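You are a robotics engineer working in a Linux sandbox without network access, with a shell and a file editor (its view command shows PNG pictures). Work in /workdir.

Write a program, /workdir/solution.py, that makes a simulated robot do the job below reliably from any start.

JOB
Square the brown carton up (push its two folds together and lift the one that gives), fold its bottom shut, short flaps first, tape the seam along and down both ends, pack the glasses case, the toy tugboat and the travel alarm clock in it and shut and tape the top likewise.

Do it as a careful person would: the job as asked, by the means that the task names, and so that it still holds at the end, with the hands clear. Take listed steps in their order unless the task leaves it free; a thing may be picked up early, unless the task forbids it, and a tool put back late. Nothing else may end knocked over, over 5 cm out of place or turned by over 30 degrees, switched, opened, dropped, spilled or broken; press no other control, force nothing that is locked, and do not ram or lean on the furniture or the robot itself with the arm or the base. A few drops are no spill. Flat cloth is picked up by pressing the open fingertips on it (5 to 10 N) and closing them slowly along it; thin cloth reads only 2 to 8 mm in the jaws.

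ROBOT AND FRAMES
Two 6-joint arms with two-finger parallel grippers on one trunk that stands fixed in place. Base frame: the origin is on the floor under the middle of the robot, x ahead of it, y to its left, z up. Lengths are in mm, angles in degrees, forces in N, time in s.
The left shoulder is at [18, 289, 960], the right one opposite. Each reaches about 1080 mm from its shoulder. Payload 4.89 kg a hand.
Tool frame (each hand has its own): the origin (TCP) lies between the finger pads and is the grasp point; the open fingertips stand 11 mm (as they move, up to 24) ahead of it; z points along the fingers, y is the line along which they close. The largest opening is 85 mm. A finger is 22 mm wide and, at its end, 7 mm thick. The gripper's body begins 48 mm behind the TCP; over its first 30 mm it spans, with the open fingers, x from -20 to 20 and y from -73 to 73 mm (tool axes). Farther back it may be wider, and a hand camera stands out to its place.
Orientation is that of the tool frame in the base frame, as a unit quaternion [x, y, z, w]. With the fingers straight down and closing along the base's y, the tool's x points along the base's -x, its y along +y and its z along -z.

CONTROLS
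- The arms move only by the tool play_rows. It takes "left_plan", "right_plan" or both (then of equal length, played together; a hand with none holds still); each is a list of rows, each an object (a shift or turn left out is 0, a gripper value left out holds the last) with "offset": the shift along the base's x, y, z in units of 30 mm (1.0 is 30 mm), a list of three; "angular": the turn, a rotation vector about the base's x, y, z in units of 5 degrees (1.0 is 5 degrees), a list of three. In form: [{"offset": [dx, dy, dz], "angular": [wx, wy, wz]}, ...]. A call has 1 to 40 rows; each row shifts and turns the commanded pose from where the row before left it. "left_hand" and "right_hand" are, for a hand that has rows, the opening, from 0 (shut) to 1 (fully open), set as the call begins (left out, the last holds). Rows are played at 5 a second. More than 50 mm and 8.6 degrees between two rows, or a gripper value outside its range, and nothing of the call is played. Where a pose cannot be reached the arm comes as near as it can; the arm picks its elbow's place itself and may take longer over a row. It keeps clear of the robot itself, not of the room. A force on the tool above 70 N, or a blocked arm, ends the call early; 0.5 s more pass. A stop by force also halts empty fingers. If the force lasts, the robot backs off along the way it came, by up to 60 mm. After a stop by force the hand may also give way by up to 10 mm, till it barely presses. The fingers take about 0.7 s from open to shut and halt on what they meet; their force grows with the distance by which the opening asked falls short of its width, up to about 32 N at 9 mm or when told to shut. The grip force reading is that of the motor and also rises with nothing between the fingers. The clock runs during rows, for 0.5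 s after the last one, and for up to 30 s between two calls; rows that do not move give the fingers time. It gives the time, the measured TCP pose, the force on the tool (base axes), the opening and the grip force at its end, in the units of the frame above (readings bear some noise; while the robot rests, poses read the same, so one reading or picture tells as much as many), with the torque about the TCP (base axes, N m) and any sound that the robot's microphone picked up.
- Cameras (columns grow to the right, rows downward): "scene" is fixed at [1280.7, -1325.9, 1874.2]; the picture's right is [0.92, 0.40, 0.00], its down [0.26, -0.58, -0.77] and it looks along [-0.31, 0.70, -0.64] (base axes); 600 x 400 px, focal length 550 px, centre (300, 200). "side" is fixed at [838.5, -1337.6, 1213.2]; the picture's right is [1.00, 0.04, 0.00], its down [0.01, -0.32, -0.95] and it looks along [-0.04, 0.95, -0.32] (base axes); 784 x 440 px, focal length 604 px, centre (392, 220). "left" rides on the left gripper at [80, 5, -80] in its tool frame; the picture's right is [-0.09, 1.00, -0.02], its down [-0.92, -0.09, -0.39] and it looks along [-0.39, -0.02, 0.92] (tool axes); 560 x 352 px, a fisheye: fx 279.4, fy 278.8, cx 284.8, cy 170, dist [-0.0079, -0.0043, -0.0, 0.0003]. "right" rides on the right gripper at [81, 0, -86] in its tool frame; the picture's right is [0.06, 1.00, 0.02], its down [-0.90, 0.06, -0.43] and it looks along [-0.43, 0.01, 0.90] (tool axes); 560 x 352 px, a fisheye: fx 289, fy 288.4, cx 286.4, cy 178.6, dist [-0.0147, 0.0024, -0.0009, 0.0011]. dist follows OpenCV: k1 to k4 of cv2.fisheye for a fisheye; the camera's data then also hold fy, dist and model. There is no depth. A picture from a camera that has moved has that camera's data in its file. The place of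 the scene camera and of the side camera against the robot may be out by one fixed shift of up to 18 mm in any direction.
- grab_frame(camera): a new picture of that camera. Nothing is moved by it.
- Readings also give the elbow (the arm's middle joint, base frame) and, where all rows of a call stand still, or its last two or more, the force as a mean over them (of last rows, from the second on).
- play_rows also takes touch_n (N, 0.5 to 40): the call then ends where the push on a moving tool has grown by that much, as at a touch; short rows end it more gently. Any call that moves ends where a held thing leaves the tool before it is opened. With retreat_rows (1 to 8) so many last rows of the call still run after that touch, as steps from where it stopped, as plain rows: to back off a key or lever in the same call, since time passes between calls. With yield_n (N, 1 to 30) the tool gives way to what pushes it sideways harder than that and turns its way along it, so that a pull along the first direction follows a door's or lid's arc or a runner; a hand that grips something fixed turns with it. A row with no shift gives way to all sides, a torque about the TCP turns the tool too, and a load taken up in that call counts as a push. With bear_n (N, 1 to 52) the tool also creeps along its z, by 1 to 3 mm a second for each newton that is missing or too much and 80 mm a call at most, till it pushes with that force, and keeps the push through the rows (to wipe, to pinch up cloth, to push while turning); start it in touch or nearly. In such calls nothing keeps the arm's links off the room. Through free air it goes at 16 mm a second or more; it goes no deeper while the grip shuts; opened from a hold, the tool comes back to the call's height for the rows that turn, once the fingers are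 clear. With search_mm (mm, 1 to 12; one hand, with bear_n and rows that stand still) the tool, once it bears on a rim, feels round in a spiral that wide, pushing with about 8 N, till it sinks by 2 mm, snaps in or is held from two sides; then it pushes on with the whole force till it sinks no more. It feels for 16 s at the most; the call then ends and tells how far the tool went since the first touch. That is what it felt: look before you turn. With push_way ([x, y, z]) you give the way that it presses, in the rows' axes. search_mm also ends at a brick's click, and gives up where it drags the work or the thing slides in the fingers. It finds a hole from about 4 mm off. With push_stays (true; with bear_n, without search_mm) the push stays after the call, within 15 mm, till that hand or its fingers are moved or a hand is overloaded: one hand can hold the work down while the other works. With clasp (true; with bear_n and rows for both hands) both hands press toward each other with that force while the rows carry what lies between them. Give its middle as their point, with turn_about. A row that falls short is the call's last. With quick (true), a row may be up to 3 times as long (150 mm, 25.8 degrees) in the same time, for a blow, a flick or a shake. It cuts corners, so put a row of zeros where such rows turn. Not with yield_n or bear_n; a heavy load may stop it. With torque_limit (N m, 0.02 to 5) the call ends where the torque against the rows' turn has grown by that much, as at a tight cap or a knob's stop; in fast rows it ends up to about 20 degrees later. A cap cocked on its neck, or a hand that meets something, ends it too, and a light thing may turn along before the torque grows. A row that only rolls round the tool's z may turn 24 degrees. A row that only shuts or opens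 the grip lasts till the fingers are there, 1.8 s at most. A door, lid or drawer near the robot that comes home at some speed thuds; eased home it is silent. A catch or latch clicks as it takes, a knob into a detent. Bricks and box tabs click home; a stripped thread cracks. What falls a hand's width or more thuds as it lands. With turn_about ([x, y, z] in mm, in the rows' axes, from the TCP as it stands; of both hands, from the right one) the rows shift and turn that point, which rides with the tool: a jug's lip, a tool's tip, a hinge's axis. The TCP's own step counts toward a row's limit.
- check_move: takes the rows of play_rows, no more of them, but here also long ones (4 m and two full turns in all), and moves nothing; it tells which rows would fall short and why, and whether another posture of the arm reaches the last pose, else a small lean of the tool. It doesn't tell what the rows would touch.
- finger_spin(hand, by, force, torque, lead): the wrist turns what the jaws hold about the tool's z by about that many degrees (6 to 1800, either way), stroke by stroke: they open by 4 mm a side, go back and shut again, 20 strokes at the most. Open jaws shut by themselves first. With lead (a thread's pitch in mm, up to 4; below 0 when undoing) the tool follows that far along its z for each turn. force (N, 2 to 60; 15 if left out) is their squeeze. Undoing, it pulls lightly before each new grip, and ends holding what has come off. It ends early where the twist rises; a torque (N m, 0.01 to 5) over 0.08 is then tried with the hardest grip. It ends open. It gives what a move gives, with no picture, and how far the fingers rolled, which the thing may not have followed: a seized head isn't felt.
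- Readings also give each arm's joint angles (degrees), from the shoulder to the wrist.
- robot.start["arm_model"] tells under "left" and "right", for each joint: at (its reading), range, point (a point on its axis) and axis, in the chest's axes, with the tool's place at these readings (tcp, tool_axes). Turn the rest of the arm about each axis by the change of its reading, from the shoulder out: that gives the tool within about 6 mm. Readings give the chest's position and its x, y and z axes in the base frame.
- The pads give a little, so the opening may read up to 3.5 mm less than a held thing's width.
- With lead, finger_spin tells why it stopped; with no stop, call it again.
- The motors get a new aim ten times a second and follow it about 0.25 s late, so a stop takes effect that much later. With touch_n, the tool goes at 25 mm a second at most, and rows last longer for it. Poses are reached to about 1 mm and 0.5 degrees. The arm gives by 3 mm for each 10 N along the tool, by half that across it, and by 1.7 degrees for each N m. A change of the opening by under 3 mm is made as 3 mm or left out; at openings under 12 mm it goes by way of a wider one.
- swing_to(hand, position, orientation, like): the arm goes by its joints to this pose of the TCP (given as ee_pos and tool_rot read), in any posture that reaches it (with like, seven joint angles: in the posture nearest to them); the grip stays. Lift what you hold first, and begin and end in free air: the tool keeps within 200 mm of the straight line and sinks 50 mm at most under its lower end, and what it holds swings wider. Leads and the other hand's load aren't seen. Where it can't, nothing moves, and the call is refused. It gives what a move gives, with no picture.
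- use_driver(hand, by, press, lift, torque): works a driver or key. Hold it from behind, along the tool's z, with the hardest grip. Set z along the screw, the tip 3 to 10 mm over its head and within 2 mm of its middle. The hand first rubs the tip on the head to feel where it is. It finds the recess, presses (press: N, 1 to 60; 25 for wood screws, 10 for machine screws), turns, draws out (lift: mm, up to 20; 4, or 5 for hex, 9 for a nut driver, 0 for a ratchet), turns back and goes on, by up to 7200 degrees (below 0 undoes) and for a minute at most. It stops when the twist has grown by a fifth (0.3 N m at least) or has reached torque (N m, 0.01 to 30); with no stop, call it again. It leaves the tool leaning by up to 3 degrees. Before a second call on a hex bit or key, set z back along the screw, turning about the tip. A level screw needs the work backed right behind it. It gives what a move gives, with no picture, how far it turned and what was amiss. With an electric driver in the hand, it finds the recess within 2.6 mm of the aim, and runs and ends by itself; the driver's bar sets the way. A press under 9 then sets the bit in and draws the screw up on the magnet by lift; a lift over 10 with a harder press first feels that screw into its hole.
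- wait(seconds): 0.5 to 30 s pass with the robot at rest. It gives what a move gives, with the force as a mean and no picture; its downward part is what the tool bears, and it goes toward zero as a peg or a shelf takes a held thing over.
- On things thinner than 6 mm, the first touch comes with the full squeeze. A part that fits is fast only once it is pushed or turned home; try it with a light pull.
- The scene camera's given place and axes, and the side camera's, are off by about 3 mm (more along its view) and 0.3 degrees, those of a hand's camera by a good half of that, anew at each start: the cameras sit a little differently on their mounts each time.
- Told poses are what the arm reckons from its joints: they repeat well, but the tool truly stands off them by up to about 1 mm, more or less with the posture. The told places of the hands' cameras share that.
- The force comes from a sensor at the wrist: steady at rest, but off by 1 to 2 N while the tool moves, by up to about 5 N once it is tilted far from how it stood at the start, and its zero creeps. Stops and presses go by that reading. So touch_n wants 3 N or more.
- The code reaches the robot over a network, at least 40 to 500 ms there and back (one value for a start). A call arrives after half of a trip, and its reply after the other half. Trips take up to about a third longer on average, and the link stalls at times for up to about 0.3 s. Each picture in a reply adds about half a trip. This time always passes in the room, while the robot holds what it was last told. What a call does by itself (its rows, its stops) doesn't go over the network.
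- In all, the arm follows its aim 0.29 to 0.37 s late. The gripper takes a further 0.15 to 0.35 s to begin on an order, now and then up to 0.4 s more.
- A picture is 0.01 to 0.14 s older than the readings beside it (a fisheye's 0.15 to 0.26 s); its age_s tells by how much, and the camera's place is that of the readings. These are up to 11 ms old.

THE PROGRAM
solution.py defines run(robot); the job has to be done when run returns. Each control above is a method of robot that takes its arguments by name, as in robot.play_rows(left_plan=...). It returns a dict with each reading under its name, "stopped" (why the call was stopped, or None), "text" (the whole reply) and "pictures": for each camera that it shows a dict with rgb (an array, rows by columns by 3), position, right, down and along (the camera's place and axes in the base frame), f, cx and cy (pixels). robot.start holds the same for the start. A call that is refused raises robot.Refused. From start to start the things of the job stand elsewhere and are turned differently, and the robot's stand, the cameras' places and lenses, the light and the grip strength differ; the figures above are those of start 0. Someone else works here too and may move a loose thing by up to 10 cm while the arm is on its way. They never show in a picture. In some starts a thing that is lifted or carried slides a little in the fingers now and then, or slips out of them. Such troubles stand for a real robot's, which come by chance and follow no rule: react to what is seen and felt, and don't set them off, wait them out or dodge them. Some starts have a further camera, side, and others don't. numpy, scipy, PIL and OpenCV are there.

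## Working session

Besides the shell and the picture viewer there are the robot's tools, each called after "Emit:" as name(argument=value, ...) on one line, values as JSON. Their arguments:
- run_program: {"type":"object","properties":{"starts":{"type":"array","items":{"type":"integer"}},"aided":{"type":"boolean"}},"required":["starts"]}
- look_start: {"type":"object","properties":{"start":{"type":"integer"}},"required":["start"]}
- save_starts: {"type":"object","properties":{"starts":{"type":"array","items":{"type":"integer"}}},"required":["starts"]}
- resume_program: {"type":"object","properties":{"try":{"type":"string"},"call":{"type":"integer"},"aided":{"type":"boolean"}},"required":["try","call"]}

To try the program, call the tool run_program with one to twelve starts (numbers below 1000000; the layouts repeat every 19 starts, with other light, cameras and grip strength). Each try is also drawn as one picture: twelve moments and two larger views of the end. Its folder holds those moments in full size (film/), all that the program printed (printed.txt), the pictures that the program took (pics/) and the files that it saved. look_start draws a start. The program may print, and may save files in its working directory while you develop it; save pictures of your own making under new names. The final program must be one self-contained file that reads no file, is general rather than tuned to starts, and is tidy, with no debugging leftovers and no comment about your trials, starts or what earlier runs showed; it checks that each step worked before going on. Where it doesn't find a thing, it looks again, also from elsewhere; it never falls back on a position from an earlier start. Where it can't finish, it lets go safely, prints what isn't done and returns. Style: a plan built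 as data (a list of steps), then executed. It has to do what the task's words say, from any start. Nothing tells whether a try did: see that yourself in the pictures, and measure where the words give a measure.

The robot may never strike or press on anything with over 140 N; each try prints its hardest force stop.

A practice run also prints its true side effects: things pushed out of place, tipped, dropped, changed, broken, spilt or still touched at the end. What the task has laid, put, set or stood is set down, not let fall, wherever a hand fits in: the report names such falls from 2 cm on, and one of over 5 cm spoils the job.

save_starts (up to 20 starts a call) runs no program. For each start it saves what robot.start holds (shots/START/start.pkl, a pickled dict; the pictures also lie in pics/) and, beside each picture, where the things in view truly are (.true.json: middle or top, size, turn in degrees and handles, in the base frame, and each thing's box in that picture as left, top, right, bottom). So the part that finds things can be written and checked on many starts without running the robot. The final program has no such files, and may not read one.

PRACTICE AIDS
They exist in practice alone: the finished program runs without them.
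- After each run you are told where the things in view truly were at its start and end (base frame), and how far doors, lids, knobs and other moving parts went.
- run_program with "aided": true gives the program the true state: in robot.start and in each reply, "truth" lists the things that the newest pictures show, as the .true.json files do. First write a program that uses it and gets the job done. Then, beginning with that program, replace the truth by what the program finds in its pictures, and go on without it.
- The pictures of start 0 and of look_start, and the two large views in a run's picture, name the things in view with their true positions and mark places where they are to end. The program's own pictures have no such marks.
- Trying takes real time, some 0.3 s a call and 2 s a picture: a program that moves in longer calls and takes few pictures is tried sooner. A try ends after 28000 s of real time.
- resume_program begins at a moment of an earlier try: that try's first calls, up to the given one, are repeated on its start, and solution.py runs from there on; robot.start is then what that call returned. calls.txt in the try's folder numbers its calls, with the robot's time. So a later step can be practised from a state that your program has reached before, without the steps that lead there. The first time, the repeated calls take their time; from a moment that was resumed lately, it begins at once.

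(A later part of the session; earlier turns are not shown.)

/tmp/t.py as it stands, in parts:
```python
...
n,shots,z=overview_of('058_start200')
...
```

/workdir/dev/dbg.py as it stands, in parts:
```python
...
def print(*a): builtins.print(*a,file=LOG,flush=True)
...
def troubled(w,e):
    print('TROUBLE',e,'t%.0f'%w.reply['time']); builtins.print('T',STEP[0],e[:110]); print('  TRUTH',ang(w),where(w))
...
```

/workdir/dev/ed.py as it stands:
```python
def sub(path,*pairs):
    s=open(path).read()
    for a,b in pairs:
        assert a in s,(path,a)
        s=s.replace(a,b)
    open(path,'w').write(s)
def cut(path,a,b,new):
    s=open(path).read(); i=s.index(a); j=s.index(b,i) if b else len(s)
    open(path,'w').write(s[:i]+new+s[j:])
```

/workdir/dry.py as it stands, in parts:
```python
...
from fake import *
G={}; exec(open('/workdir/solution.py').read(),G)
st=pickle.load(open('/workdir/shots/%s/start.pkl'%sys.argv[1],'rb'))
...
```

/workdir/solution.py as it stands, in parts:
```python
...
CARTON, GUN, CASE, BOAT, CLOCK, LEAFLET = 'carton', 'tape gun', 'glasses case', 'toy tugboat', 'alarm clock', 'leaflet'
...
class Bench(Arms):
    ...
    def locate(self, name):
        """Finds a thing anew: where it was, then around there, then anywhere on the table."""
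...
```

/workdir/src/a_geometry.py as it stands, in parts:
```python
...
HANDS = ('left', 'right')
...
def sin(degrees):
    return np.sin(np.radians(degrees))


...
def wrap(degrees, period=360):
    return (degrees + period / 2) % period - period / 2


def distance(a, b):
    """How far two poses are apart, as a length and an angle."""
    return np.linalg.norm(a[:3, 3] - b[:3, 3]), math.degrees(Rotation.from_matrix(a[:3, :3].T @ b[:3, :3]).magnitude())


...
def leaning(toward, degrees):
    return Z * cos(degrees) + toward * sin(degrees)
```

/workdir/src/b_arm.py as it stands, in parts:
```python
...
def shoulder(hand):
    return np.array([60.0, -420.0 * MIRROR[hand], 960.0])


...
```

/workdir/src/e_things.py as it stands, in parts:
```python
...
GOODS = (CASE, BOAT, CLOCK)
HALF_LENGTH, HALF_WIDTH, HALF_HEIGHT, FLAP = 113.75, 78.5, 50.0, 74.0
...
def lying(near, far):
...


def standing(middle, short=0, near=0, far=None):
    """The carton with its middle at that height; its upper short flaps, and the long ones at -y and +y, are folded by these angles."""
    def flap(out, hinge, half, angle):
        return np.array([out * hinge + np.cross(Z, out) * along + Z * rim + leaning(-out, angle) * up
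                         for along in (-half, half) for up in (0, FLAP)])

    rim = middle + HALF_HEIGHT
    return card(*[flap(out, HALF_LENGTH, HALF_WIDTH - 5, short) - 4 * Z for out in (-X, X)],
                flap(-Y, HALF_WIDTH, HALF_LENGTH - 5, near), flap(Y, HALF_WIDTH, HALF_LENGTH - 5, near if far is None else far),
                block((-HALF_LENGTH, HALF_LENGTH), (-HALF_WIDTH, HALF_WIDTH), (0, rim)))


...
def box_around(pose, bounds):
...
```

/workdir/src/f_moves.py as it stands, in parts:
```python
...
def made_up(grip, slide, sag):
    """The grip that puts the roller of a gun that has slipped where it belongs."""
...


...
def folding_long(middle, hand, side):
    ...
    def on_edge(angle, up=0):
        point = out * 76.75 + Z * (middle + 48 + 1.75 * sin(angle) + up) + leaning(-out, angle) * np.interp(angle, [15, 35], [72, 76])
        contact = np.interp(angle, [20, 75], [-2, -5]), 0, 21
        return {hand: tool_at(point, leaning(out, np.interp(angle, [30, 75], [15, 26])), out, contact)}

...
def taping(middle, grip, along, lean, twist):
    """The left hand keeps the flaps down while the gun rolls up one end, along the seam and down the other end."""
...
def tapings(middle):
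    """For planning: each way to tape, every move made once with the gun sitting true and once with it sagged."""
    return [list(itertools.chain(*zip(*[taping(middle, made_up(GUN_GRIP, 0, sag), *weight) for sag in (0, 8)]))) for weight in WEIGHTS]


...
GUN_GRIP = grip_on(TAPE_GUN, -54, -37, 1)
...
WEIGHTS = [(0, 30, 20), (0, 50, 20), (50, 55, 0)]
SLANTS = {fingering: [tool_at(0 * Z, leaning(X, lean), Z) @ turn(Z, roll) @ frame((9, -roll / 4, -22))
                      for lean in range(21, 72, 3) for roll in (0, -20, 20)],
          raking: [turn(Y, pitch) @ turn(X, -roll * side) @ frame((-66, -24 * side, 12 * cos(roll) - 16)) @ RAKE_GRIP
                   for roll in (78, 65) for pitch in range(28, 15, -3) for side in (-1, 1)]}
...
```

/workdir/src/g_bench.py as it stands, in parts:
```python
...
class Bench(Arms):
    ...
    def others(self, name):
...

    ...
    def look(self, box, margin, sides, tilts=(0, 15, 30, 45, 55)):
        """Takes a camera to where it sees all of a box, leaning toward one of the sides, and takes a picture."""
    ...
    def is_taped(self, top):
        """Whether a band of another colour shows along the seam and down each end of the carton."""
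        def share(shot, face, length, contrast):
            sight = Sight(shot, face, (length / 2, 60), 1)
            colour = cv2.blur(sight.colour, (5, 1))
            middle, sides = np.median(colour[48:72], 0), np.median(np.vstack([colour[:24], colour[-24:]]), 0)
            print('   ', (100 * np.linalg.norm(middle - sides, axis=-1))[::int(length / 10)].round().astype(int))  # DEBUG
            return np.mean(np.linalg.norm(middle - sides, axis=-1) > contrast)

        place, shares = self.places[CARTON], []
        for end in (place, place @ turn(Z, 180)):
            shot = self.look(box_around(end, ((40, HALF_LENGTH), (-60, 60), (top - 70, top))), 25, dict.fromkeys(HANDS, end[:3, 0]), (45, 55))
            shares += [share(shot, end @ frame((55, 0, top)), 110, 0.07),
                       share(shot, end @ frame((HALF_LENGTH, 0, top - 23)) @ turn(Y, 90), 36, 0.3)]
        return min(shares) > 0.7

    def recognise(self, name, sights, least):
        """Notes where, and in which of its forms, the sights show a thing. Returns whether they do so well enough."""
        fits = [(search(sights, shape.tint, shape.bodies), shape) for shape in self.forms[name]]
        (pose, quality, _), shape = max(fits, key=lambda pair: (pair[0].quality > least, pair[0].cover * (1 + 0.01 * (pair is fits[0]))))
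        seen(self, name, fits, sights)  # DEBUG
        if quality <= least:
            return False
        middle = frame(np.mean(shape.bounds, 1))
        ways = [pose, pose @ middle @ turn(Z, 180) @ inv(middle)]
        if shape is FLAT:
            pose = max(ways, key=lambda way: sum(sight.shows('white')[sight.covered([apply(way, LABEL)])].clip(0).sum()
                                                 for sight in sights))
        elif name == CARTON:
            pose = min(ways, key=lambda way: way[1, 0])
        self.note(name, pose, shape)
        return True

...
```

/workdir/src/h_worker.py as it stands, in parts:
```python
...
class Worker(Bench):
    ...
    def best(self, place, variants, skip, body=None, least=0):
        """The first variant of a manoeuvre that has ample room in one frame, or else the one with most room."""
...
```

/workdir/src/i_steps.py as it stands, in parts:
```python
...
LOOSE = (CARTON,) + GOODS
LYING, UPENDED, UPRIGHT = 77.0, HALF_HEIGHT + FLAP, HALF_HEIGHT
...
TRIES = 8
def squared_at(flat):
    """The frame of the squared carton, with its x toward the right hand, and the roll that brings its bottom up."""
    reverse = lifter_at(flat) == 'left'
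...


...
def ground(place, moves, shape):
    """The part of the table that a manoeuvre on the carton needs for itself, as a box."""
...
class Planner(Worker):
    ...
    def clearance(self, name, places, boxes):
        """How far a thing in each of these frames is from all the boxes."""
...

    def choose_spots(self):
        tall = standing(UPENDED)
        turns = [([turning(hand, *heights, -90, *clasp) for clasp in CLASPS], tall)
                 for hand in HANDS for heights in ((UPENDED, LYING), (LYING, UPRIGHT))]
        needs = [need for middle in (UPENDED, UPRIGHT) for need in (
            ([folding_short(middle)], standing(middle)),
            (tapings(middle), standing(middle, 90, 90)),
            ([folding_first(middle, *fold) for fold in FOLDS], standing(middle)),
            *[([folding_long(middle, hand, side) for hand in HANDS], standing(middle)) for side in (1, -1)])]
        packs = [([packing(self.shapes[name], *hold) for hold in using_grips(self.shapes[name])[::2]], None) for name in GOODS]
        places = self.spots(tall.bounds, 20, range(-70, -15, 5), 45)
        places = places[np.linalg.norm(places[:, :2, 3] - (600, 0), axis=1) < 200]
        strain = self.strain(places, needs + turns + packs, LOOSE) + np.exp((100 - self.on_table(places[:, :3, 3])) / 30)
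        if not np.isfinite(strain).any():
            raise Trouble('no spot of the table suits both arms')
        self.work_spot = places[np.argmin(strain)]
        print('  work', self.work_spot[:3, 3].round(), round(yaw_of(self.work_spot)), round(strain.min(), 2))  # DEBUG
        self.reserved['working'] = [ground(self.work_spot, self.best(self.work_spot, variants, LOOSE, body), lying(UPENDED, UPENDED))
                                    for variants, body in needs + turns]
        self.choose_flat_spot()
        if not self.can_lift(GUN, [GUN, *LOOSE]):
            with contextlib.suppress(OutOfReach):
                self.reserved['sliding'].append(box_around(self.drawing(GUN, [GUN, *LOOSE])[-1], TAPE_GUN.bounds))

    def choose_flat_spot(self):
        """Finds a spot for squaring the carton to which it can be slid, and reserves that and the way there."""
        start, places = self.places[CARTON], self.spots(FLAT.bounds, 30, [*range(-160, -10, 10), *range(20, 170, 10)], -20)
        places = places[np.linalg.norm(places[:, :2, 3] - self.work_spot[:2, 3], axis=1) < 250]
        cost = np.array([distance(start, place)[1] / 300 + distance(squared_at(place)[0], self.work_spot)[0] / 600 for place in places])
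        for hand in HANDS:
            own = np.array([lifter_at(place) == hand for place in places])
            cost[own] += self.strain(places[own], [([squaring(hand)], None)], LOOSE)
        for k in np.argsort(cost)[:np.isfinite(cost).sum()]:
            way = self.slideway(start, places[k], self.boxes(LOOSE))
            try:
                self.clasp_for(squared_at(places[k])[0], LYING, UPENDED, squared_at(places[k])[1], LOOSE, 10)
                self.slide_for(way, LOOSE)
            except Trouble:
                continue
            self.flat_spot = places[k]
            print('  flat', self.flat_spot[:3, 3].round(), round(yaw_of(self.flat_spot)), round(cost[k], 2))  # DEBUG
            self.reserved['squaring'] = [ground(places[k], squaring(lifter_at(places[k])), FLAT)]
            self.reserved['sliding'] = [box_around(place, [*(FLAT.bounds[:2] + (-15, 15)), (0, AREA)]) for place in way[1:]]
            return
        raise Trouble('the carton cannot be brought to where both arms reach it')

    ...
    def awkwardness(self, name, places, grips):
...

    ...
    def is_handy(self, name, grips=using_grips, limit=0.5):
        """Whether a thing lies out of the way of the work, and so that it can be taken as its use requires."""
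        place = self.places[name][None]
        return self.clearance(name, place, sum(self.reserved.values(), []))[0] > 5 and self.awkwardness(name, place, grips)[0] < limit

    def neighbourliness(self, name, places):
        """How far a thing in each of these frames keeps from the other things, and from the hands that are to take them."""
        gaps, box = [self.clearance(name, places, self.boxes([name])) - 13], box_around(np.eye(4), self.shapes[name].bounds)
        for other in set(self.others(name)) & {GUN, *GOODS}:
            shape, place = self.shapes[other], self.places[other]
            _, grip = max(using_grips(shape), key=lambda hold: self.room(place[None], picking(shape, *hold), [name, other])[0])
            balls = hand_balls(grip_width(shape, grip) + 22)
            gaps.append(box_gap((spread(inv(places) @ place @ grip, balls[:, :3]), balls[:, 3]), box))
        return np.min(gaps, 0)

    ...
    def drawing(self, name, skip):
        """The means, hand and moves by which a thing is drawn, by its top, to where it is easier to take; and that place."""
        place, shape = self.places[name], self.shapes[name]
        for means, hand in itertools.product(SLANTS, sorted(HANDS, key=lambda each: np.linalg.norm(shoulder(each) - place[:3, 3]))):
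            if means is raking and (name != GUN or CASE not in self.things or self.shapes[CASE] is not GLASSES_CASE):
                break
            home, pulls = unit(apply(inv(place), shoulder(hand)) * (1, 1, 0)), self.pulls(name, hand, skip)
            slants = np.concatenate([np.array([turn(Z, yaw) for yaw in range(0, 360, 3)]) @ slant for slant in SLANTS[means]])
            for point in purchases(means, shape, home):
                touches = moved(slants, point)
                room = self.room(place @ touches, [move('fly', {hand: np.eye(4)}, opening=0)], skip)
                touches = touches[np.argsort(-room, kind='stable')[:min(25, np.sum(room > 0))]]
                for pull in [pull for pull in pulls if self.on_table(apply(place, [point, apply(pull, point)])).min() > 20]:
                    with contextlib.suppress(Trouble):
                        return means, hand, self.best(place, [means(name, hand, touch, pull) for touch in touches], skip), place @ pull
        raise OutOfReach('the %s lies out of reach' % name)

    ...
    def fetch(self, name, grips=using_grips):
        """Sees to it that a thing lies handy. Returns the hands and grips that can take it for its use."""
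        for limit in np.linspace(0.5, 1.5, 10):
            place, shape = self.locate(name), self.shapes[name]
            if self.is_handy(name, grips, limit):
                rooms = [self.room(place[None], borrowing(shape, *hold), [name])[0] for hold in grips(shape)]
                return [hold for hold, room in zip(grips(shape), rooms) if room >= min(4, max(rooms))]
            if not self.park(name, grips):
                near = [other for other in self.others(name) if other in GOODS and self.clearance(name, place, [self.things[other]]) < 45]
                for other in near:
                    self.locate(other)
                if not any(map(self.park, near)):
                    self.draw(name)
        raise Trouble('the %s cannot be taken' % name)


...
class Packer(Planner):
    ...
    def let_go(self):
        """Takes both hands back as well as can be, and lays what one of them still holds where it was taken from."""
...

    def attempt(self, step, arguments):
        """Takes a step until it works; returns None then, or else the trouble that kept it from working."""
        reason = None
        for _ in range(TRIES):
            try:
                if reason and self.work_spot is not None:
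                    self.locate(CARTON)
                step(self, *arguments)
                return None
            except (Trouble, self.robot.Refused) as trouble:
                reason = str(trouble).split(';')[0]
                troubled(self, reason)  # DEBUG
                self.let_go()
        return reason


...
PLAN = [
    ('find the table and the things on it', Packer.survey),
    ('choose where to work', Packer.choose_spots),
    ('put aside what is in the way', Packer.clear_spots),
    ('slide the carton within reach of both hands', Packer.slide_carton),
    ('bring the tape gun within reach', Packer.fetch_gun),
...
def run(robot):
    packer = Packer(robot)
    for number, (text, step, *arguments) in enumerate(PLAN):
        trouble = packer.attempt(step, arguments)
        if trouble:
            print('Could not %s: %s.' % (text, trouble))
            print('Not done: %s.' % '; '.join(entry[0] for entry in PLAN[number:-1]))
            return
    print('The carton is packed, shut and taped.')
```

```bash
cd /workdir && cat src/a_geometry.py src/b_arm.py src/c_motion.py; cat dev/dbg.py dev/r.py mk.sh
```

```text
"""Squares up a flat carton, tapes its bottom, packs three things into it and tapes its top.

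Lengths are in mm, angles in degrees, forces in N. Poses are 4 x 4 matrices in the robot's base frame.
"""
import collections
import contextlib
import itertools
import math
import re

import cv2
import numpy as np
from scipy.optimize import minimize
from scipy.spatial.transform import Rotation


class Trouble(Exception):
    """A step could not be done, or its check failed."""


class OutOfReach(Trouble):
    """A thing lies where neither hand can get at it."""


# ---------------------------------------------------------------- poses

X, Y, Z = np.eye(3)
HANDS = ('left', 'right')
OTHER = {'left': 'right', 'right': 'left'}


def sin(degrees):
    return np.sin(np.radians(degrees))


def cos(degrees):
    return np.cos(np.radians(degrees))


def unit(vector):
    return np.asarray(vector, float) / np.linalg.norm(vector)


def frame(origin=(0, 0, 0), axes=np.eye(3)):
    pose = np.eye(4)
    pose[:3, :3], pose[:3, 3] = axes, origin
    return pose


def turn(axis, degrees):
    return frame(axes=Rotation.from_rotvec(unit(axis) * math.radians(degrees)).as_matrix())


def turn_about(point, axis, degrees):
    return frame(point) @ turn(axis, degrees) @ frame(-point)


def placed(x, y, z, yaw):
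    return frame((x, y, z)) @ turn(Z, yaw)


def moved(pose, by):
    return frame(by) @ pose


def inv(pose):
    return np.linalg.inv(pose)


def apply(pose, points):
    return np.asarray(points, float) @ pose[:3, :3].T + pose[:3, 3]


def spread(poses, points):
    """The points as each of many poses places them."""
    return poses[..., None, :3, 3] + points @ np.swapaxes(poses[..., :3, :3], -1, -2)


def yaw_of(pose):
    return math.degrees(math.atan2(pose[1, 0], pose[0, 0]))


def wrap(degrees, period=360):
    return (degrees + period / 2) % period - period / 2


def distance(a, b):
    """How far two poses are apart, as a length and an angle."""
    return np.linalg.norm(a[:3, 3] - b[:3, 3]), math.degrees(Rotation.from_matrix(a[:3, :3].T @ b[:3, :3]).magnitude())


def between(a, b, count):
    """count poses on the straight way from a to b, b included."""
    spin = Rotation.from_matrix(b[:3, :3] @ a[:3, :3].T).as_rotvec()
    return [frame(a[:3, 3] + (b - a)[:3, 3] * t, Rotation.from_rotvec(spin * t).as_matrix() @ a[:3, :3])
            for t in np.arange(1, count + 1) / count]


def tool_at(point, back, camera, contact=(0, 0, 0)):
    """Tool pose with its point `contact` at `point`, the wrist toward `back` and the camera toward `camera`."""
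    z = -unit(back)
    x = unit(camera - z * (camera @ z))
    return frame(point, np.column_stack([x, np.cross(z, x), z])) @ frame(-np.asarray(contact, float))


def leaning(toward, degrees):
    return Z * cos(degrees) + toward * sin(degrees)


# ---------------------------------------------------------------- arm model

MIRROR = {'left': -1, 'right': 1}
LIMITS = np.array([[-120, 120], [-80, 108], [5, 161], [-62, 269], [12, 166], [-171, 171]], float)
UPPER_ARM, FOREARM, OFFSET, LINK, HAND = 425.0, 392.2, 134.0, 100.0, 242.0
STROKE = 85.0
BODY = [(frame((30, 0, 772)), np.array([140, 550, 25])), (frame((-80, 0, 1300)), np.array([30, 30, 600]))]
ROOT, MIDDLE, FAR_END, RIDING = slice(0, 11), slice(11, 24), slice(25, None), slice(35, None)
ARM, MOVING, LINKS = slice(0, 35), slice(8, None), slice(8, 35)
OWN_MARGIN = 22.0
NOTHING = np.zeros((0, 4))


def shoulder(hand):
    return np.array([60.0, -420.0 * MIRROR[hand], 960.0])


def skeleton(hand, q):
    """Lateral axis, elbow, two wrist centres and tool pose for joint angles q (..., 6)."""
    m = MIRROR[hand]
    q1, q2, q3, q4, q5, q6 = np.moveaxis(np.asarray(q, float)[..., None], -2, 0)
    ahead = cos(q1) * X + sin(m * q1) * Y
    lateral = m * np.cross(Z, ahead)
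    elbow = shoulder(hand) + UPPER_ARM * (sin(q2) * ahead + cos(q2) * Z)
    wrist = elbow + FOREARM * (sin(q2 + q3) * ahead + cos(q2 + q3) * Z)
    pitch = q2 + q3 - q4
    link = cos(pitch) * ahead - sin(pitch) * Z
    z = lateral * cos(q5) - (sin(pitch) * ahead + cos(pitch) * Z) * sin(q5)
    x = -link * cos(q6) - np.cross(z, link) * sin(m * q6)
    hub = wrist + OFFSET * lateral + LINK * link
    pose = np.zeros(z.shape[:-1] + (4, 4))
    pose[..., :3, :], pose[..., 3, 3] = np.stack([x, np.cross(z, x), z, hub + HAND * z], -1), 1
    return lateral, elbow, wrist, hub, pose


def joints_for(hand, poses):
    """Joint angles (elbow up) for tool poses; NaN where a pose is too far."""
    poses, m = np.asarray(poses), MIRROR[hand]
    x, z = poses[..., :3, 0], poses[..., :3, 2]
    d = poses[..., :3, 3] - HAND * z - shoulder(hand)
    with np.errstate(invalid='ignore'):
        r = np.sqrt(d[..., 0] ** 2 + d[..., 1] ** 2 - OFFSET ** 2)
        heading = np.arctan2(d[..., 1], d[..., 0]) - np.arctan2(m * OFFSET, r)
        ahead = np.stack([np.cos(heading), np.sin(heading), 0 * heading], -1)
        q5 = np.arccos(np.clip(m * (np.cross(Z, ahead) * z).sum(-1), -1, 1))
        pitch = np.arctan2(-(z * ahead).sum(-1), -z[..., 2])
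        link = np.cos(pitch)[..., None] * ahead - np.sin(pitch)[..., None] * Z
        r, h = r - LINK * np.cos(pitch), d[..., 2] + LINK * np.sin(pitch)
        q3 = np.arccos((r ** 2 + h ** 2 - UPPER_ARM ** 2 - FOREARM ** 2) / (2 * UPPER_ARM * FOREARM))
        q2 = np.arctan2(r, h) - np.arctan2(FOREARM * np.sin(q3), UPPER_ARM + FOREARM * np.cos(q3))
        q6 = m * np.arctan2((np.cross(x, link) * z).sum(-1), -(link * x).sum(-1))
        q = np.degrees(np.stack([m * heading, q2, q3, q2 + q3 - pitch, q5, q6], -1))
        q[..., 3] = (q[..., 3] + 76) % 360 - 76
    return q


def joint_room(q):
    """Degrees left to the nearest joint limit; negative where a pose can't be reached."""
    return np.nan_to_num(np.minimum(q - LIMITS[:, 0], LIMITS[:, 1] - q), nan=-99).min(-1)


def fingertip(opening):
    """How far the fingertips stand ahead of the TCP."""
    return float(np.interp(opening, [0, 29, 51, 68, 85], [24.5, 24, 21, 17, 11]))


def hand_balls(opening):
    """Spheres (x, y, z, radius) over the gripper and its camera, in the tool frame."""
    half, tip, knuckle = opening / 2, fingertip(opening), 44 + opening * 0.15
    finger = [(half + 3, tip - 10, 11), (half + 6, tip - 28, 14), (half + 12, tip - 46, 19),
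              (knuckle, -55, 21), (knuckle - 4, -80, 21)]
    return np.array([(0, 0, -72, 28), (0, 0, -105, 40), (0, 0, -140, 41), (-36, 0, -102, 28), (82, 0, -98, 32),
                     (55, 0, -118, 22)] + [(0, side * y, z, r) for y, z, r in finger for side in (-1, 1)], float)


def arm_balls(hand, q, riding):
    """Centres (..., n, 3) and radii of spheres along an arm and on what rides with its tool."""
    n, elbow, wrist, hub, pose = skeleton(hand, q)
    top, z, bend = shoulder(hand) + 0 * n, pose[..., :3, 2], wrist + OFFSET * n
    links = [(top - 110 * Z, top + 10 * Z, 3, 66), (top + 80 * n, top + 150 * n, 2, 66),
             (top + 138 * n, elbow + 138 * n, 8, 54), (elbow + 20 * n, elbow + 150 * n, 3, 64),
             (elbow + 7 * n, wrist + 7 * n, 9, 44), (wrist - 15 * n, bend, 4, 46),
             (bend - 0.15 * (hub - bend), hub, 3, 46), (hub - 20 * z, hub + 70 * z, 3, 45)]
    centres = np.stack([a + (b - a) * t for a, b, count, _ in links for t in np.linspace(0, 1, count)], -2)
    radii = [radius for _, _, count, radius in links for _ in range(count)]
    return np.concatenate([centres, spread(pose, riding[:, :3])], -2), np.concatenate([radii, riding[:, 3]])


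def part(balls, which):
    return balls[0][..., which, :], balls[1][which]


def box_gap(balls, box):
    (centres, radii), (pose, half) = balls, box
    d = np.abs((centres - pose[:3, 3]) @ pose[:3, :3]) - half
    return (np.linalg.norm(np.maximum(d, 0), axis=-1) + np.minimum(d.max(-1), 0) - radii).min(-1)


def ball_gap(one, two):
    a, b = one[0], two[0]
    square = (a * a).sum(-1)[..., :, None] + (b * b).sum(-1)[..., None, :] - 2 * a @ np.swapaxes(b, -1, -2)
    return (np.sqrt(np.maximum(square, 0)) - one[1][:, None] - two[1]).min((-1, -2))


def own_gap(balls):
    """Room between an arm's far end and the rest of the robot, less the margin its controller keeps."""
    end = part(balls, FAR_END)
    gaps = [ball_gap(end, part(balls, ROOT)), ball_gap(part(balls, RIDING), part(balls, MIDDLE))]
    return np.min(gaps + [box_gap(end, box) - OWN_MARGIN for box in BODY], 0) - OWN_MARGIN


def link_gap(one, two):
    """Room between each arm's links and the other arm, less the margin that the controller keeps."""
    pairs = (ARM, ARM, 30), (ARM, RIDING, 13), (RIDING, ARM, 13)
    return np.min([ball_gap(part(one, a), part(two, b)) - margin for a, b, margin in pairs], 0)


def mutual_gap(one, two):
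    return np.minimum(link_gap(one, two), ball_gap(part(one, RIDING), part(two, RIDING)))


def find_route(start, goal, is_free):
    """A short chain of joint postures from start to goal whose links are free (two random trees)."""
    def is_open(a, b):
        return is_free(np.linspace(a, b, int(np.abs((b - a) * weight).max() / 1.5) + 2))

    def climb(tree, k):
        return [tree[k][0]] + (climb(tree, tree[k][1]) if k else [])

    weight = np.array([1, 1, 0.7, 0.4, 0.35, 0.25])
    random = np.random.default_rng(0)
    low = np.maximum(np.minimum(start, goal) - 45, LIMITS[:, 0])
    high = np.minimum(np.maximum(start, goal) + 45, LIMITS[:, 1])
    trees, chain = [[(start, 0)], [(goal, 0)]], [start, goal] if is_open(start, goal) else None
    for attempt in range(0 if chain else 2500):
        target, tips = random.uniform(low, high), []
        for tree in trees if attempt % 2 else trees[::-1]:
            k = int(np.argmin(np.linalg.norm((np.array([q for q, _ in tree]) - target) * weight, axis=1)))
            way = target - tree[k][0]
            if not tips:
                target = tree[k][0] + way * min(1, random.uniform(3, 20) / np.linalg.norm(way * weight))
            if is_open(tree[k][0], target):
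                tree.append((target, k))
                tips.append(target)
            else:
                break
        if len(tips) == 2:
            chain = climb(trees[0], len(trees[0]) - 1)[::-1] + climb(trees[1], len(trees[1]) - 1)[1:]
            break
    if chain is None:
        return None
    for _ in range(60 if len(chain) > 2 else 0):
        i, j = sorted(random.choice(len(chain) - 1, 2, replace=False))
        a, b = (chain[k] + (chain[k + 1] - chain[k]) * random.random() for k in (i, j))
        if is_open(a, b):
            chain[i + 1:j + 1] = [a, b]
    return chain


# ---------------------------------------------------------------- moving the arms

class Arms:
    """Drives both arms, and keeps them clear of each other, the table and the boxes in `things`."""

    def __init__(self, robot):
        self.robot = robot
        self.reply = robot.wait(seconds=0.5)
        self.aim = {hand: self.pose(hand) for hand in HANDS}
        self.load = {hand: NOTHING for hand in HANDS}
        self.table = 0.0
        self.things = {}
        self.sounds = []

    def pose(self, hand):
        return frame(self.reply[hand + '_ee_pos'], Rotation.from_quat(self.reply[hand + '_tool_rot']).as_matrix())

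    def joints(self, hand):
        return np.delete(np.array(self.reply[hand + '_joint angles'], float), 2)

    def opening(self, hand):
        return self.reply[hand + '_opening']

    def force(self, hand):
        return np.array(self.reply.get(hand + '_mean force') or self.reply[hand + '_contact_force'], float)

    def forces(self):
        return {hand: self.force(hand) for hand in HANDS}

    def balls(self, hand, q=None, opening=None):
        riding = np.vstack([hand_balls(self.opening(hand) if opening is None else opening), self.load[hand]])
        return arm_balls(hand, self.joints(hand) if q is None else q, riding)

    def boxes(self, skip):
        return [box for name, box in self.things.items() if name not in skip]

    def room_gap(self, balls, skip=()):
        moving = part(balls, MOVING)
        gaps = [box_gap(moving, box) for box in self.boxes(skip)]
        return np.min(gaps + [(moving[0][..., 2] - moving[1]).min(-1) - self.table], 0)

    def gap(self, hand, q, skip=(), opening=None):
        balls = self.balls(hand, q, opening)
        return np.min([own_gap(balls), mutual_gap(balls, self.balls(OTHER[hand])), self.room_gap(balls, skip)], 0)

    def wait(self, seconds):
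        self.reply = self.robot.wait(seconds=seconds)

    def play(self, ways, step=40, rest=2, grips=None, **options):
        """Moves hands together through their lists of poses. Returns whether a touch ended the move."""
        ways = {hand: way if isinstance(way, list) else [way] for hand, way in ways.items()}
        rows = {hand: [self.aim[hand]] for hand in ways}
        for goals in zip(*ways.values()):
            spans = [distance(rows[hand][-1], goal) for hand, goal in zip(ways, goals)]
            count = max(max(1, math.ceil(length / step), math.ceil(angle / min(8, step / 2))) for length, angle in spans)
            for hand, goal in zip(ways, goals):
                rows[hand] += between(rows[hand][-1], goal, count)
        rows = {hand: poses[1:] + poses[-1:] * rest for hand, poses in rows.items()}
        while all(rows.values()):
            plans = {hand + '_plan': as_rows(self.aim[hand], poses[:40]) for hand, poses in rows.items()}
            openings = {hand + '_hand': width / STROKE for hand, width in (grips or {}).items()}
            self.reply = self.robot.play_rows(**plans, **openings, **options)
            self.sounds += re.findall('heard: (.*)', self.reply['text'])
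            stop, short = self.reply['stopped'] or '', re.search('.*out of reach.*', self.reply['text'])
            for hand, poses in rows.items():
                self.aim[hand] = self.pose(hand) if stop or short else poses[:40][-1]
            if short:
                raise Trouble(short.group())
            if 'held thing left' in stop and not any(len(self.load[hand]) for hand in ways):
                done = int(re.search(r'row (\d+)', stop).group(1)) - 1
                rows = {hand: between(self.aim[hand], poses[done], 3) + poses[done + 1:] for hand, poses in rows.items()}
            elif 'as much as was asked' in stop:
                return True
            elif stop:
                raise Trouble(stop)
            else:
                rows = {hand: poses[40:] for hand, poses in rows.items()}
        return False

    def shift(self, ways, **options):
        return self.play({hand: moved(self.aim[hand], by) for hand, by in ways.items()}, **options)

    def press(self, ways, force, stiffness, zero):
        """Edges hands along their ways until they push with about that force more than `zero`."""
        gone, step, slack = 0, 0, 0.4 + 0.08 * force
        for _ in range(24):
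            missing = force - np.mean([(zero[hand] - self.force(hand)) @ way for hand, way in ways.items()])
            if -slack < missing < 0.4 + 0.08 * force:
                return
            if missing * step < 0:
                stiffness, slack = 1.4 * stiffness, 2 * slack
            step = np.clip(missing / stiffness, -7, 7)
            gone += step
            if abs(gone) > 32:
                break
            self.shift({hand: step * way for hand, way in ways.items()}, step=3.5, rest=3)
        raise Trouble('the %s hand does not feel what it should press on' % ' and the '.join(ways))

    def grip(self, hand, width):
        self.play({hand: self.aim[hand]}, rest=6, grips={hand: width})

    def travel(self, hand, goal, opening=None, skip=(), margin=25):
        """Takes one hand through free air to a pose; the other arm stays where it is."""
        start, end = self.joints(hand), joints_for(hand, goal)
        if joint_room(end) < 0:
            raise Trouble('the %s hand cannot reach %s' % (hand, goal[:3, 3].round()))
        widest = max(self.opening(hand), opening or 0)
        ends = self.gap(hand, np.array([start, end]), skip, widest)
        if ends[1] < 0:
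            raise Trouble('there is no room for the %s arm at %s' % (hand, goal[:3, 3].round()))

        def is_free(q):
            away = np.abs(q[:, None] - [start, end]).max(-1)
            return np.all(self.gap(hand, q, skip, widest) > np.minimum((ends - 2 + 0.6 * away).min(-1), margin))

        chain = find_route(start, end, is_free)
        if chain is None:
            raise Trouble('the %s arm finds no way to %s' % (hand, goal[:3, 3].round()))
        postures = [q for a, b in zip(chain, chain[1:]) for q in np.linspace(a, b, int(np.abs(b - a).max() / 4) + 2)[1:]]
        way = list(skeleton(hand, np.array(postures))[-1][:-1]) + [goal]
        self.play({hand: way}, step=45, grips=None if opening is None else {hand: opening})


def as_rows(start, poses):
    return [{'offset': ((b - a)[:3, 3] / 30).tolist(),
             'angular': (Rotation.from_matrix(b[:3, :3] @ a[:3, :3].T).as_rotvec(degrees=True) / 5).tolist()}
            for a, b in zip([start] + poses, poses)]


import pickle, base64, builtins
LOG=open('log.txt','w')
def print(*a): builtins.print(*a,file=LOG,flush=True)
def truth(a,cam='scene'):
    t=a.robot.grab_frame(camera=cam).get('truth')
    if isinstance(t,dict): t=t.get('things',t)
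    return {x['name']:x for x in t or []}
def ang(a,keys='',cam='scene'):
    T=truth(a,cam); d={''.join(w[0] for w in n.split()[2:]):t['now'] for n,t in T.items() if 'now' in t}
    s=' '.join('%s=%s'%kv for kv in d.items())
    t=T.get('brown carton inside')
    return s+(' box %s %s'%(t['top'],t['yaw']) if t else '')
def where(a):
    T=truth(a); return '; '.join('%s %s %s'%(n.split()[-1],t.get('middle',t.get('centre')),t.get('yaw')) for n,t in T.items() if 'carton' not in n)
VERBOSE=[False]
def trace(a,place,kind,ways):
    if VERBOSE[0] and kind in('roll','glide','feel','land','dwell','take'):
        print('   ',kind,' | '.join('%s F%s off%s o%.0f'%(h[0],(place[:3,:3].T@(a.force(h)-a.zero[h])).round(1).tolist(),(place[:3,:3].T@a.offset[h]).round(1).tolist() if kind in('feel','roll') else '',a.opening(h))+(' g%.0f'%a.reply[h+'_gripper_force'] if kind=='take' else '') for h in ways or HANDS).replace(', ',','),a.sounds[-1:] or '','t%.0f'%a.reply['time'])
KEEP='aim load table things top half places shapes forms mounts work_spot flat_spot reserved lane quarter side'.split()
KNOWN=SHAPES+[a for p in PLAN for a in p if isinstance(a,Shape)]
def enc(s): return next((i for i,k in enumerate(KNOWN) if k is s),tuple(s))
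def dec(s): return KNOWN[s] if isinstance(s,int) else Shape(*s)
def dump(w,i):
    d={k:getattr(w,k) for k in KEEP if hasattr(w,k)}; d['shapes']={k:enc(v) for k,v in w.shapes.items()}; d['forms']={k:[enc(s) for s in v] for k,v in w.forms.items()}
    pickle.dump(d,open('state%02d.pkl'%i,'wb'))
def restore(w,text):
    d=pickle.loads(base64.b64decode(text)); d['shapes']={k:dec(v) for k,v in d['shapes'].items()}; d['forms']={k:[dec(s) for s in v] for k,v in d['forms'].items()}; w.__dict__.update(d)
TN={LEAFLET:'leaflet',GUN:'red tape gun',CASE:'glasses case',BOAT:'toy tugboat',CLOCK:'travel alarm clock'}
TRUTH={}
class Spy:
    def __init__(s,r): s.r=r
    def __getattr__(s,k): return getattr(s.r,k)
    def grab_frame(s,camera):
        g=s.r.grab_frame(camera=camera); t=g.get('truth')
        if isinstance(t,dict): t=t.get('things',t)
        TRUTH.clear(); TRUTH.update({x['name']:x for x in t or []}); return g
def seen(w,name,fits,sights):
    f,shape=max(fits,key=lambda p:(p[0].quality>0.55,p[0].cover)); e=''
    if f.pose is not None:
        t=TRUTH.get(TN.get(name,'brown carton inside'))
        if t and shape is not FLAT:
            d=apply(inv(f.pose),t.get('centre',t.get('top'))); e='err %.0f %.0f %.0f'%(d[0],d[1],wrap(t['yaw']-yaw_of(f.pose),90))+(' tilt %d'%t['tilt'] if t.get('tilt') else '')
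        e='(%.0f,%.0f) %.0f '%(*f.pose[:2,3],yaw_of(f.pose))+e
    print('  locate' if len(sights)==1 else '  find',name.split()[-1],e,' '.join('%.2f/%.0f'%(p[0].quality,p[0].cover) for p in fits))
def troubled(w,e):
    print('TROUBLE',e,'t%.0f'%w.reply['time']); builtins.print('T',STEP[0],e[:110]); print('  TRUTH',ang(w),where(w))
STEP=[0]
def dev_run(robot,first=0,last=99,state=None,verbose=True):
    VERBOSE[0]=verbose; w=Packer(Spy(robot))
    if state: restore(w,state)
    for i,(text,step,*a) in enumerate(PLAN):
        if first<=i<=last:
            dump(w,i); print(i,text,'t%.1f'%w.reply['time']); STEP[0]=i
            if w.attempt(step,a): builtins.print('GAVE UP'); return
            if verbose and i>4: print('  TRUTH',ang(w))
    dump(w,last+1); print(last+1,'end','t%.1f'%w.reply['time'])
def run(robot): dev_run(robot)
#!/bin/bash
# mk.sh dev/x.py ... : core + given files -> solution.py
cd /workdir; cat src/[a-z]_*.py dev/dbg.py "$@" > solution.py
```

```bash
cd /workdir && python3 - <<'EOF'
import sys; sys.path.insert(0,'dev')
from ed import *
sub('src/i_steps.py',
('''    def attempt(self, step, arguments):
        """Takes a step until it works; returns None then, or else the trouble that kept it from working."""
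        reason = None
        for _ in range(TRIES):
            try:
                if reason and self.work_spot is not None:
                    self.locate(CARTON)
                step(self, *arguments)
                return None
            except (Trouble, self.robot.Refused) as trouble:
                reason = str(trouble).split(';')[0]
                troubled(self, reason)  # DEBUG
                self.let_go()
        return reason
''','''    def attempt(self, text, step, *arguments):
        """Takes a step, again if need be. Returns whether it worked."""
        for count in range(TRIES):
            try:
                if count and self.work_spot is not None:
                    self.locate(CARTON)
                step(self, *arguments)
                return True
            except (Trouble, self.robot.Refused) as trouble:
                print('Could not %s: %s.' % (text, str(trouble).split(';')[0]))
                troubled(self, str(trouble).split(';')[0])  # DEBUG
                self.let_go()
        return False
'''),
('''    for number, (text, step, *arguments) in enumerate(PLAN):
        trouble = packer.attempt(step, arguments)
        if trouble:
            print('Could not %s: %s.' % (text, trouble))
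            print('Not done: %s.' % '; '.join(entry[0] for entry in PLAN[number:-1]))
''','''    for number, step in enumerate(PLAN):
        if not packer.attempt(*step):
            print('Not done: %s.' % '; '.join(text for text, *_ in PLAN[number:-1] or [step]))
'''))
sub('dev/dbg.py',("if w.attempt(step,a):","if not w.attempt(text,step,*a):"))
EOF
grep -n "attempt(" dev/*.py *.py *.sh | grep -v solution.py | head
cat > fin.sh <<'EOF'
#!/bin/bash
# final build -> solution.py, with a check for unknown and unused names
cd /workdir; cat src/[a-z]_*.py | grep -v '# DEBUG$' | python3 -c "
import sys,re; sys.stdout.write(re.sub(r'\n{4,}','\n\n\n',sys.stdin.read()))" > solution.py
python3 - <<'PY'
import ast,builtins,re,collections
s=open('/workdir/solution.py').read(); t=ast.parse(s); g={}; exec(compile(s,'s','exec'),g)
import symtable
def walk(tb):
    for x in tb.get_symbols():
        if x.is_global() and x.is_referenced() and x.get_name() not in g and not hasattr(builtins,x.get_name()): print('UNKNOWN',x.get_name(),tb.get_name())
        if tb.get_type()=='function' and x.is_local() and not x.is_referenced() and x.get_name()[0] not in '_.' and not any(x.get_name() in [y.get_name() for y in c.get_symbols()] for c in tb.get_children()): print('unused local',x.get_name(),tb.get_name())
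    for c in tb.get_children(): walk(c)
walk(symtable.symtable(s,'s','exec'))
words=collections.Counter(re.findall(r'\w+',s))
names=[n.name for n in ast.walk(t) if isinstance(n,(ast.FunctionDef,ast.ClassDef))]+[k for k in g if k[0]!='_']+[n.attr for n in ast.walk(t) if isinstance(n,ast.Attribute) and isinstance(n.ctx,ast.Store)]
print('used once:',sorted({n for n in names if words[n]<2})); print(len(s.splitlines()),'lines; longest',max(map(len,s.splitlines())))
PY
EOF
chmod +x fin.sh; ./fin.sh
```

```text
dev/dbg.py:56:            if not w.attempt(text,step,*a): builtins.print('GAVE UP'); return
UNKNOWN x top
UNKNOWN y top
UNKNOWN lean top
UNKNOWN roll top
UNKNOWN pitch top
UNKNOWN side top
UNKNOWN name top
unused local spin between
unused local one link_gap
unused local two link_gap
unused local self forces
unused local skip boxes
unused local rest play
unused local done play
unused local zero press
unused local low prism
unused local high prism
unused local x circle
unused local y circle
unused local radius circle
unused local p cost
unused local sight genexpr
unused local pose likeness
unused local tint doubt
unused local bodies doubt
unused local x doubt
unused local y doubt
unused local others gain
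unused local z agreement
unused local short standing
unused local out flap
unused local hinge flap
unused local angle flap
unused local profile tent
unused local place within
unused local along using_grips
unused local lean using_grips
unused local kind carrying_grips
unused local middle tapings
unused local weight tapings
unused local name others
unused local ahead overview
unused local lean overview
unused local places postures
unused local low ground
unused local pitch spots
unused local self strain
unused local skip strain
unused local extra strain
unused local body strain
unused local places clearance
unused local balls clearance
unused local hand choose_spots
unused local heights choose_spots
unused local side choose_spots
unused local late slideway
unused local aside slideway
unused local before clasp_for
unused local after clasp_for
unused local degrees clasp_for
unused local skip clasp_for
unused local least clasp_for
unused local goal clasp_for
unused local hand clasp_for
unused local place pulls
unused local shifts pulls
unused local free pulls
unused local share pulls
unused local place fetch
unused local skip settle
unused local body settle
used once: ['run', 'wrap']
1697 lines; longest 142
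```

```bash
cd /workdir && python3 - <<'EOF'
import sys; sys.path.insert(0,'dev')
from ed import *
sub('src/a_geometry.py',("def wrap(degrees, period=360):\n    return (degrees + period / 2) % period - period / 2","def wrap(degrees, period=360):  # DEBUG\n    return (degrees + period / 2) % period - period / 2  # DEBUG"))
s=open('fin.sh').read()
a=s.index('import symtable'); b=s.index('words=')
s=s[:a]+'''bound={n.id for n in ast.walk(t) if isinstance(n,ast.Name) and isinstance(n.ctx,ast.Store)}|{n.arg for n in ast.walk(t) if isinstance(n,ast.arg)}|{n.name for n in ast.walk(t) if isinstance(n,ast.FunctionDef)}
print('unknown:',{n.id for n in ast.walk(t) if isinstance(n,ast.Name)}-bound-set(g)-set(dir(builtins)))
'''+s[b:]
open('fin.sh','w').write(s)
EOF
./fin.sh; awk 'length>130{print FILENAME": "FNR": "length}' src/*.py | head -40; cat kv.sh kine.sh; grep -n "attempt\|step(" dev/kine.py | head
```

```text
unknown: {'trouble'}
used once: ['run']
1693 lines; longest 142
src/e_things.py: 23: 135
src/f_moves.py: 185: 134
src/f_moves.py: 245: 135
src/g_bench.py: 96: 142
src/g_bench.py: 104: 137
src/i_steps.py: 81: 133
src/i_steps.py: 92: 136
src/i_steps.py: 149: 134
src/i_steps.py: 207: 132
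src/i_steps.py: 218: 135
src/i_steps.py: 223: 177
src/i_steps.py: 242: 138
#!/bin/bash
V=1 /workdir/kine.sh "$@" | sed 's/; x[0-9]*//g; s/glasses //g; s/alarm //g; s/toy //g; s/ 7[0-9][0-9]\.\]/]/g; s/work .*flat[^;]*//; s/park //g; s/\[[-0-9 ]*\] -*[0-9]* //g'
#!/bin/bash
cd /workdir; A=(${@:-$(seq 0 18)}); echo ${A[@]} | tr ' ' '\n' | OMP_NUM_THREADS=1 OPENBLAS_NUM_THREADS=1 xargs -P2 -n1 python3 dev/kine.py 2>&1 | grep -v "^ \|^Traceback" | sort -n | uniq
49:            try: step=getattr(K,step.__name__); step(w,*a)
```

```bash
cd /workdir && python3 - <<'EOF'
import sys; sys.path.insert(0,'dev')
from ed import *
sub('src/e_things.py',('"""The carton with its middle at that height; its upper short flaps, and the long ones at -y and +y, are folded by these angles."""',
 '"""The carton with its middle at that height, and its upper flaps (short, long at -y, long at +y) folded by these angles."""'))
sub('src/f_moves.py',
('''        point = out * 76.75 + Z * (middle + 48 + 1.75 * sin(angle) + up) + leaning(-out, angle) * np.interp(angle, [15, 35], [72, 76])
''','''        hinge = out * 76.75 + Z * (middle + 48 + 1.75 * sin(angle) + up)
        point = hinge + leaning(-out, angle) * np.interp(angle, [15, 35], [72, 76])
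'''),
('''    return [list(itertools.chain(*zip(*[taping(middle, made_up(GUN_GRIP, 0, sag), *weight) for sag in (0, 8)]))) for weight in WEIGHTS]
''','''    grips = [made_up(GUN_GRIP, 0, sag) for sag in (0, 8)]
    return [list(itertools.chain(*zip(*[taping(middle, grip, *weight) for grip in grips]))) for weight in WEIGHTS]
'''))
sub('src/g_bench.py',
('''            shot = self.look(box_around(end, ((40, HALF_LENGTH), (-60, 60), (top - 70, top))), 25, dict.fromkeys(HANDS, end[:3, 0]), (45, 55))
''','''            edge = box_around(end, ((40, HALF_LENGTH), (-60, 60), (top - 70, top)))
            shot = self.look(edge, 25, dict.fromkeys(HANDS, end[:3, 0]), (45, 55))
'''),
('''        (pose, quality, _), shape = max(fits, key=lambda pair: (pair[0].quality > least, pair[0].cover * (1 + 0.01 * (pair is fits[0]))))
''','''        (pose, quality, _), shape = max(fits, key=lambda pair: (pair[0].quality > least,
                                                                pair[0].cover * (1.01 if pair is fits[0] else 1)))
'''))
sub('src/i_steps.py',
('''            self.reserved['working'] = [ground''' if 0 else '''        self.reserved['working'] = [ground(self.work_spot, self.best(self.work_spot, variants, LOOSE, body), lying(UPENDED, UPENDED))
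                                    for variants, body in needs + turns]
''','''        manoeuvres = [self.best(self.work_spot, variants, LOOSE, body) for variants, body in needs + turns]
        self.reserved['working'] = [ground(self.work_spot, moves, lying(UPENDED, UPENDED)) for moves in manoeuvres]
'''),
('''        cost = np.array([distance(start, place)[1] / 300 + distance(squared_at(place)[0], self.work_spot)[0] / 600 for place in places])
''','''        cost = np.array([distance(start, place)[1] / 300 + distance(squared_at(place)[0], self.work_spot)[0] / 600
                         for place in places])
'''),
('''"""How far a thing in each of these frames keeps from the other things, and from the hands that are to take them."""''','''"""How far a thing in each of these frames keeps from the other things, and from the hands that are to take them."""'''),
('''        place = self.places[name][None]
        return self.clearance(name, place, sum(self.reserved.values(), []))[0] > 5 and self.awkwardness(name, place, grips)[0] < limit
''','''        place, reserved = self.places[name][None], sum(self.reserved.values(), [])
        return self.clearance(name, place, reserved)[0] > 5 and self.awkwardness(name, place, grips)[0] < limit
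'''),
('''        for means, hand in itertools.product(SLANTS, sorted(HANDS, key=lambda each: np.linalg.norm(shoulder(each) - place[:3, 3]))):
''','''        hands = sorted(HANDS, key=lambda each: np.linalg.norm(shoulder(each) - place[:3, 3]))
        for means, hand in itertools.product(SLANTS, hands):
'''),
('''                        return means, hand, self.best(place, [means(name, hand, touch, pull) for touch in touches], skip), place @ pull
''','''                        moves = self.best(place, [means(name, hand, touch, pull) for touch in touches], skip)
                        return means, hand, moves, place @ pull
'''),
('''                near = [other for other in self.others(name) if other in GOODS and self.clearance(name, place, [self.things[other]]) < 45]
''','''                near = [other for other in self.others(name)
                        if other in GOODS and self.clearance(name, place, [self.things[other]]) < 45]
'''))
EOF
./fin.sh; time ./kv.sh 0 3 7 11 13 | cut -c1-200
```

```text
unknown: {'trouble'}
used once: ['run']
1701 lines; longest 130
0 ok sim 962 cpu 27 ; case left 0.45; clock right 0.78
3 ok sim 1132 cpu 25 ; case right 0.41; tugboat left 0.68; clock left 0.76; draw tape gun fingering right by (-128,20) to 986; draw tape gun fingering right by (-114,63) to 860; tape gun right 0.65
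7 ok sim 1153 cpu 30 ; case left 0.5; tugboat left 0.6; clock left 0.78; draw tape gun raking right by (-130,3) to 1035; case left 1.06; draw tape gun fingering right by (-121,47) to 913; draw tape gu
11 ok sim 1203 cpu 28 ; case left 0.73; tugboat right 1.32; clock left 1.09; draw tape gun raking left by (-130,-5) to 1006; draw tape gun fingering left by (-61,-115) to 973; draw tape gun fingering 
13 ok sim 957 cpu 35 ; case left 0.89; tugboat right 0.72; clock right 0.83
real	1m30.809s
user	2m22.747s
sys	0m2.827s
```

```bash
cd /workdir && mkdir -p bak/059 && cp src/*.py solution.py bak/059/
```

```text
(no output)
```

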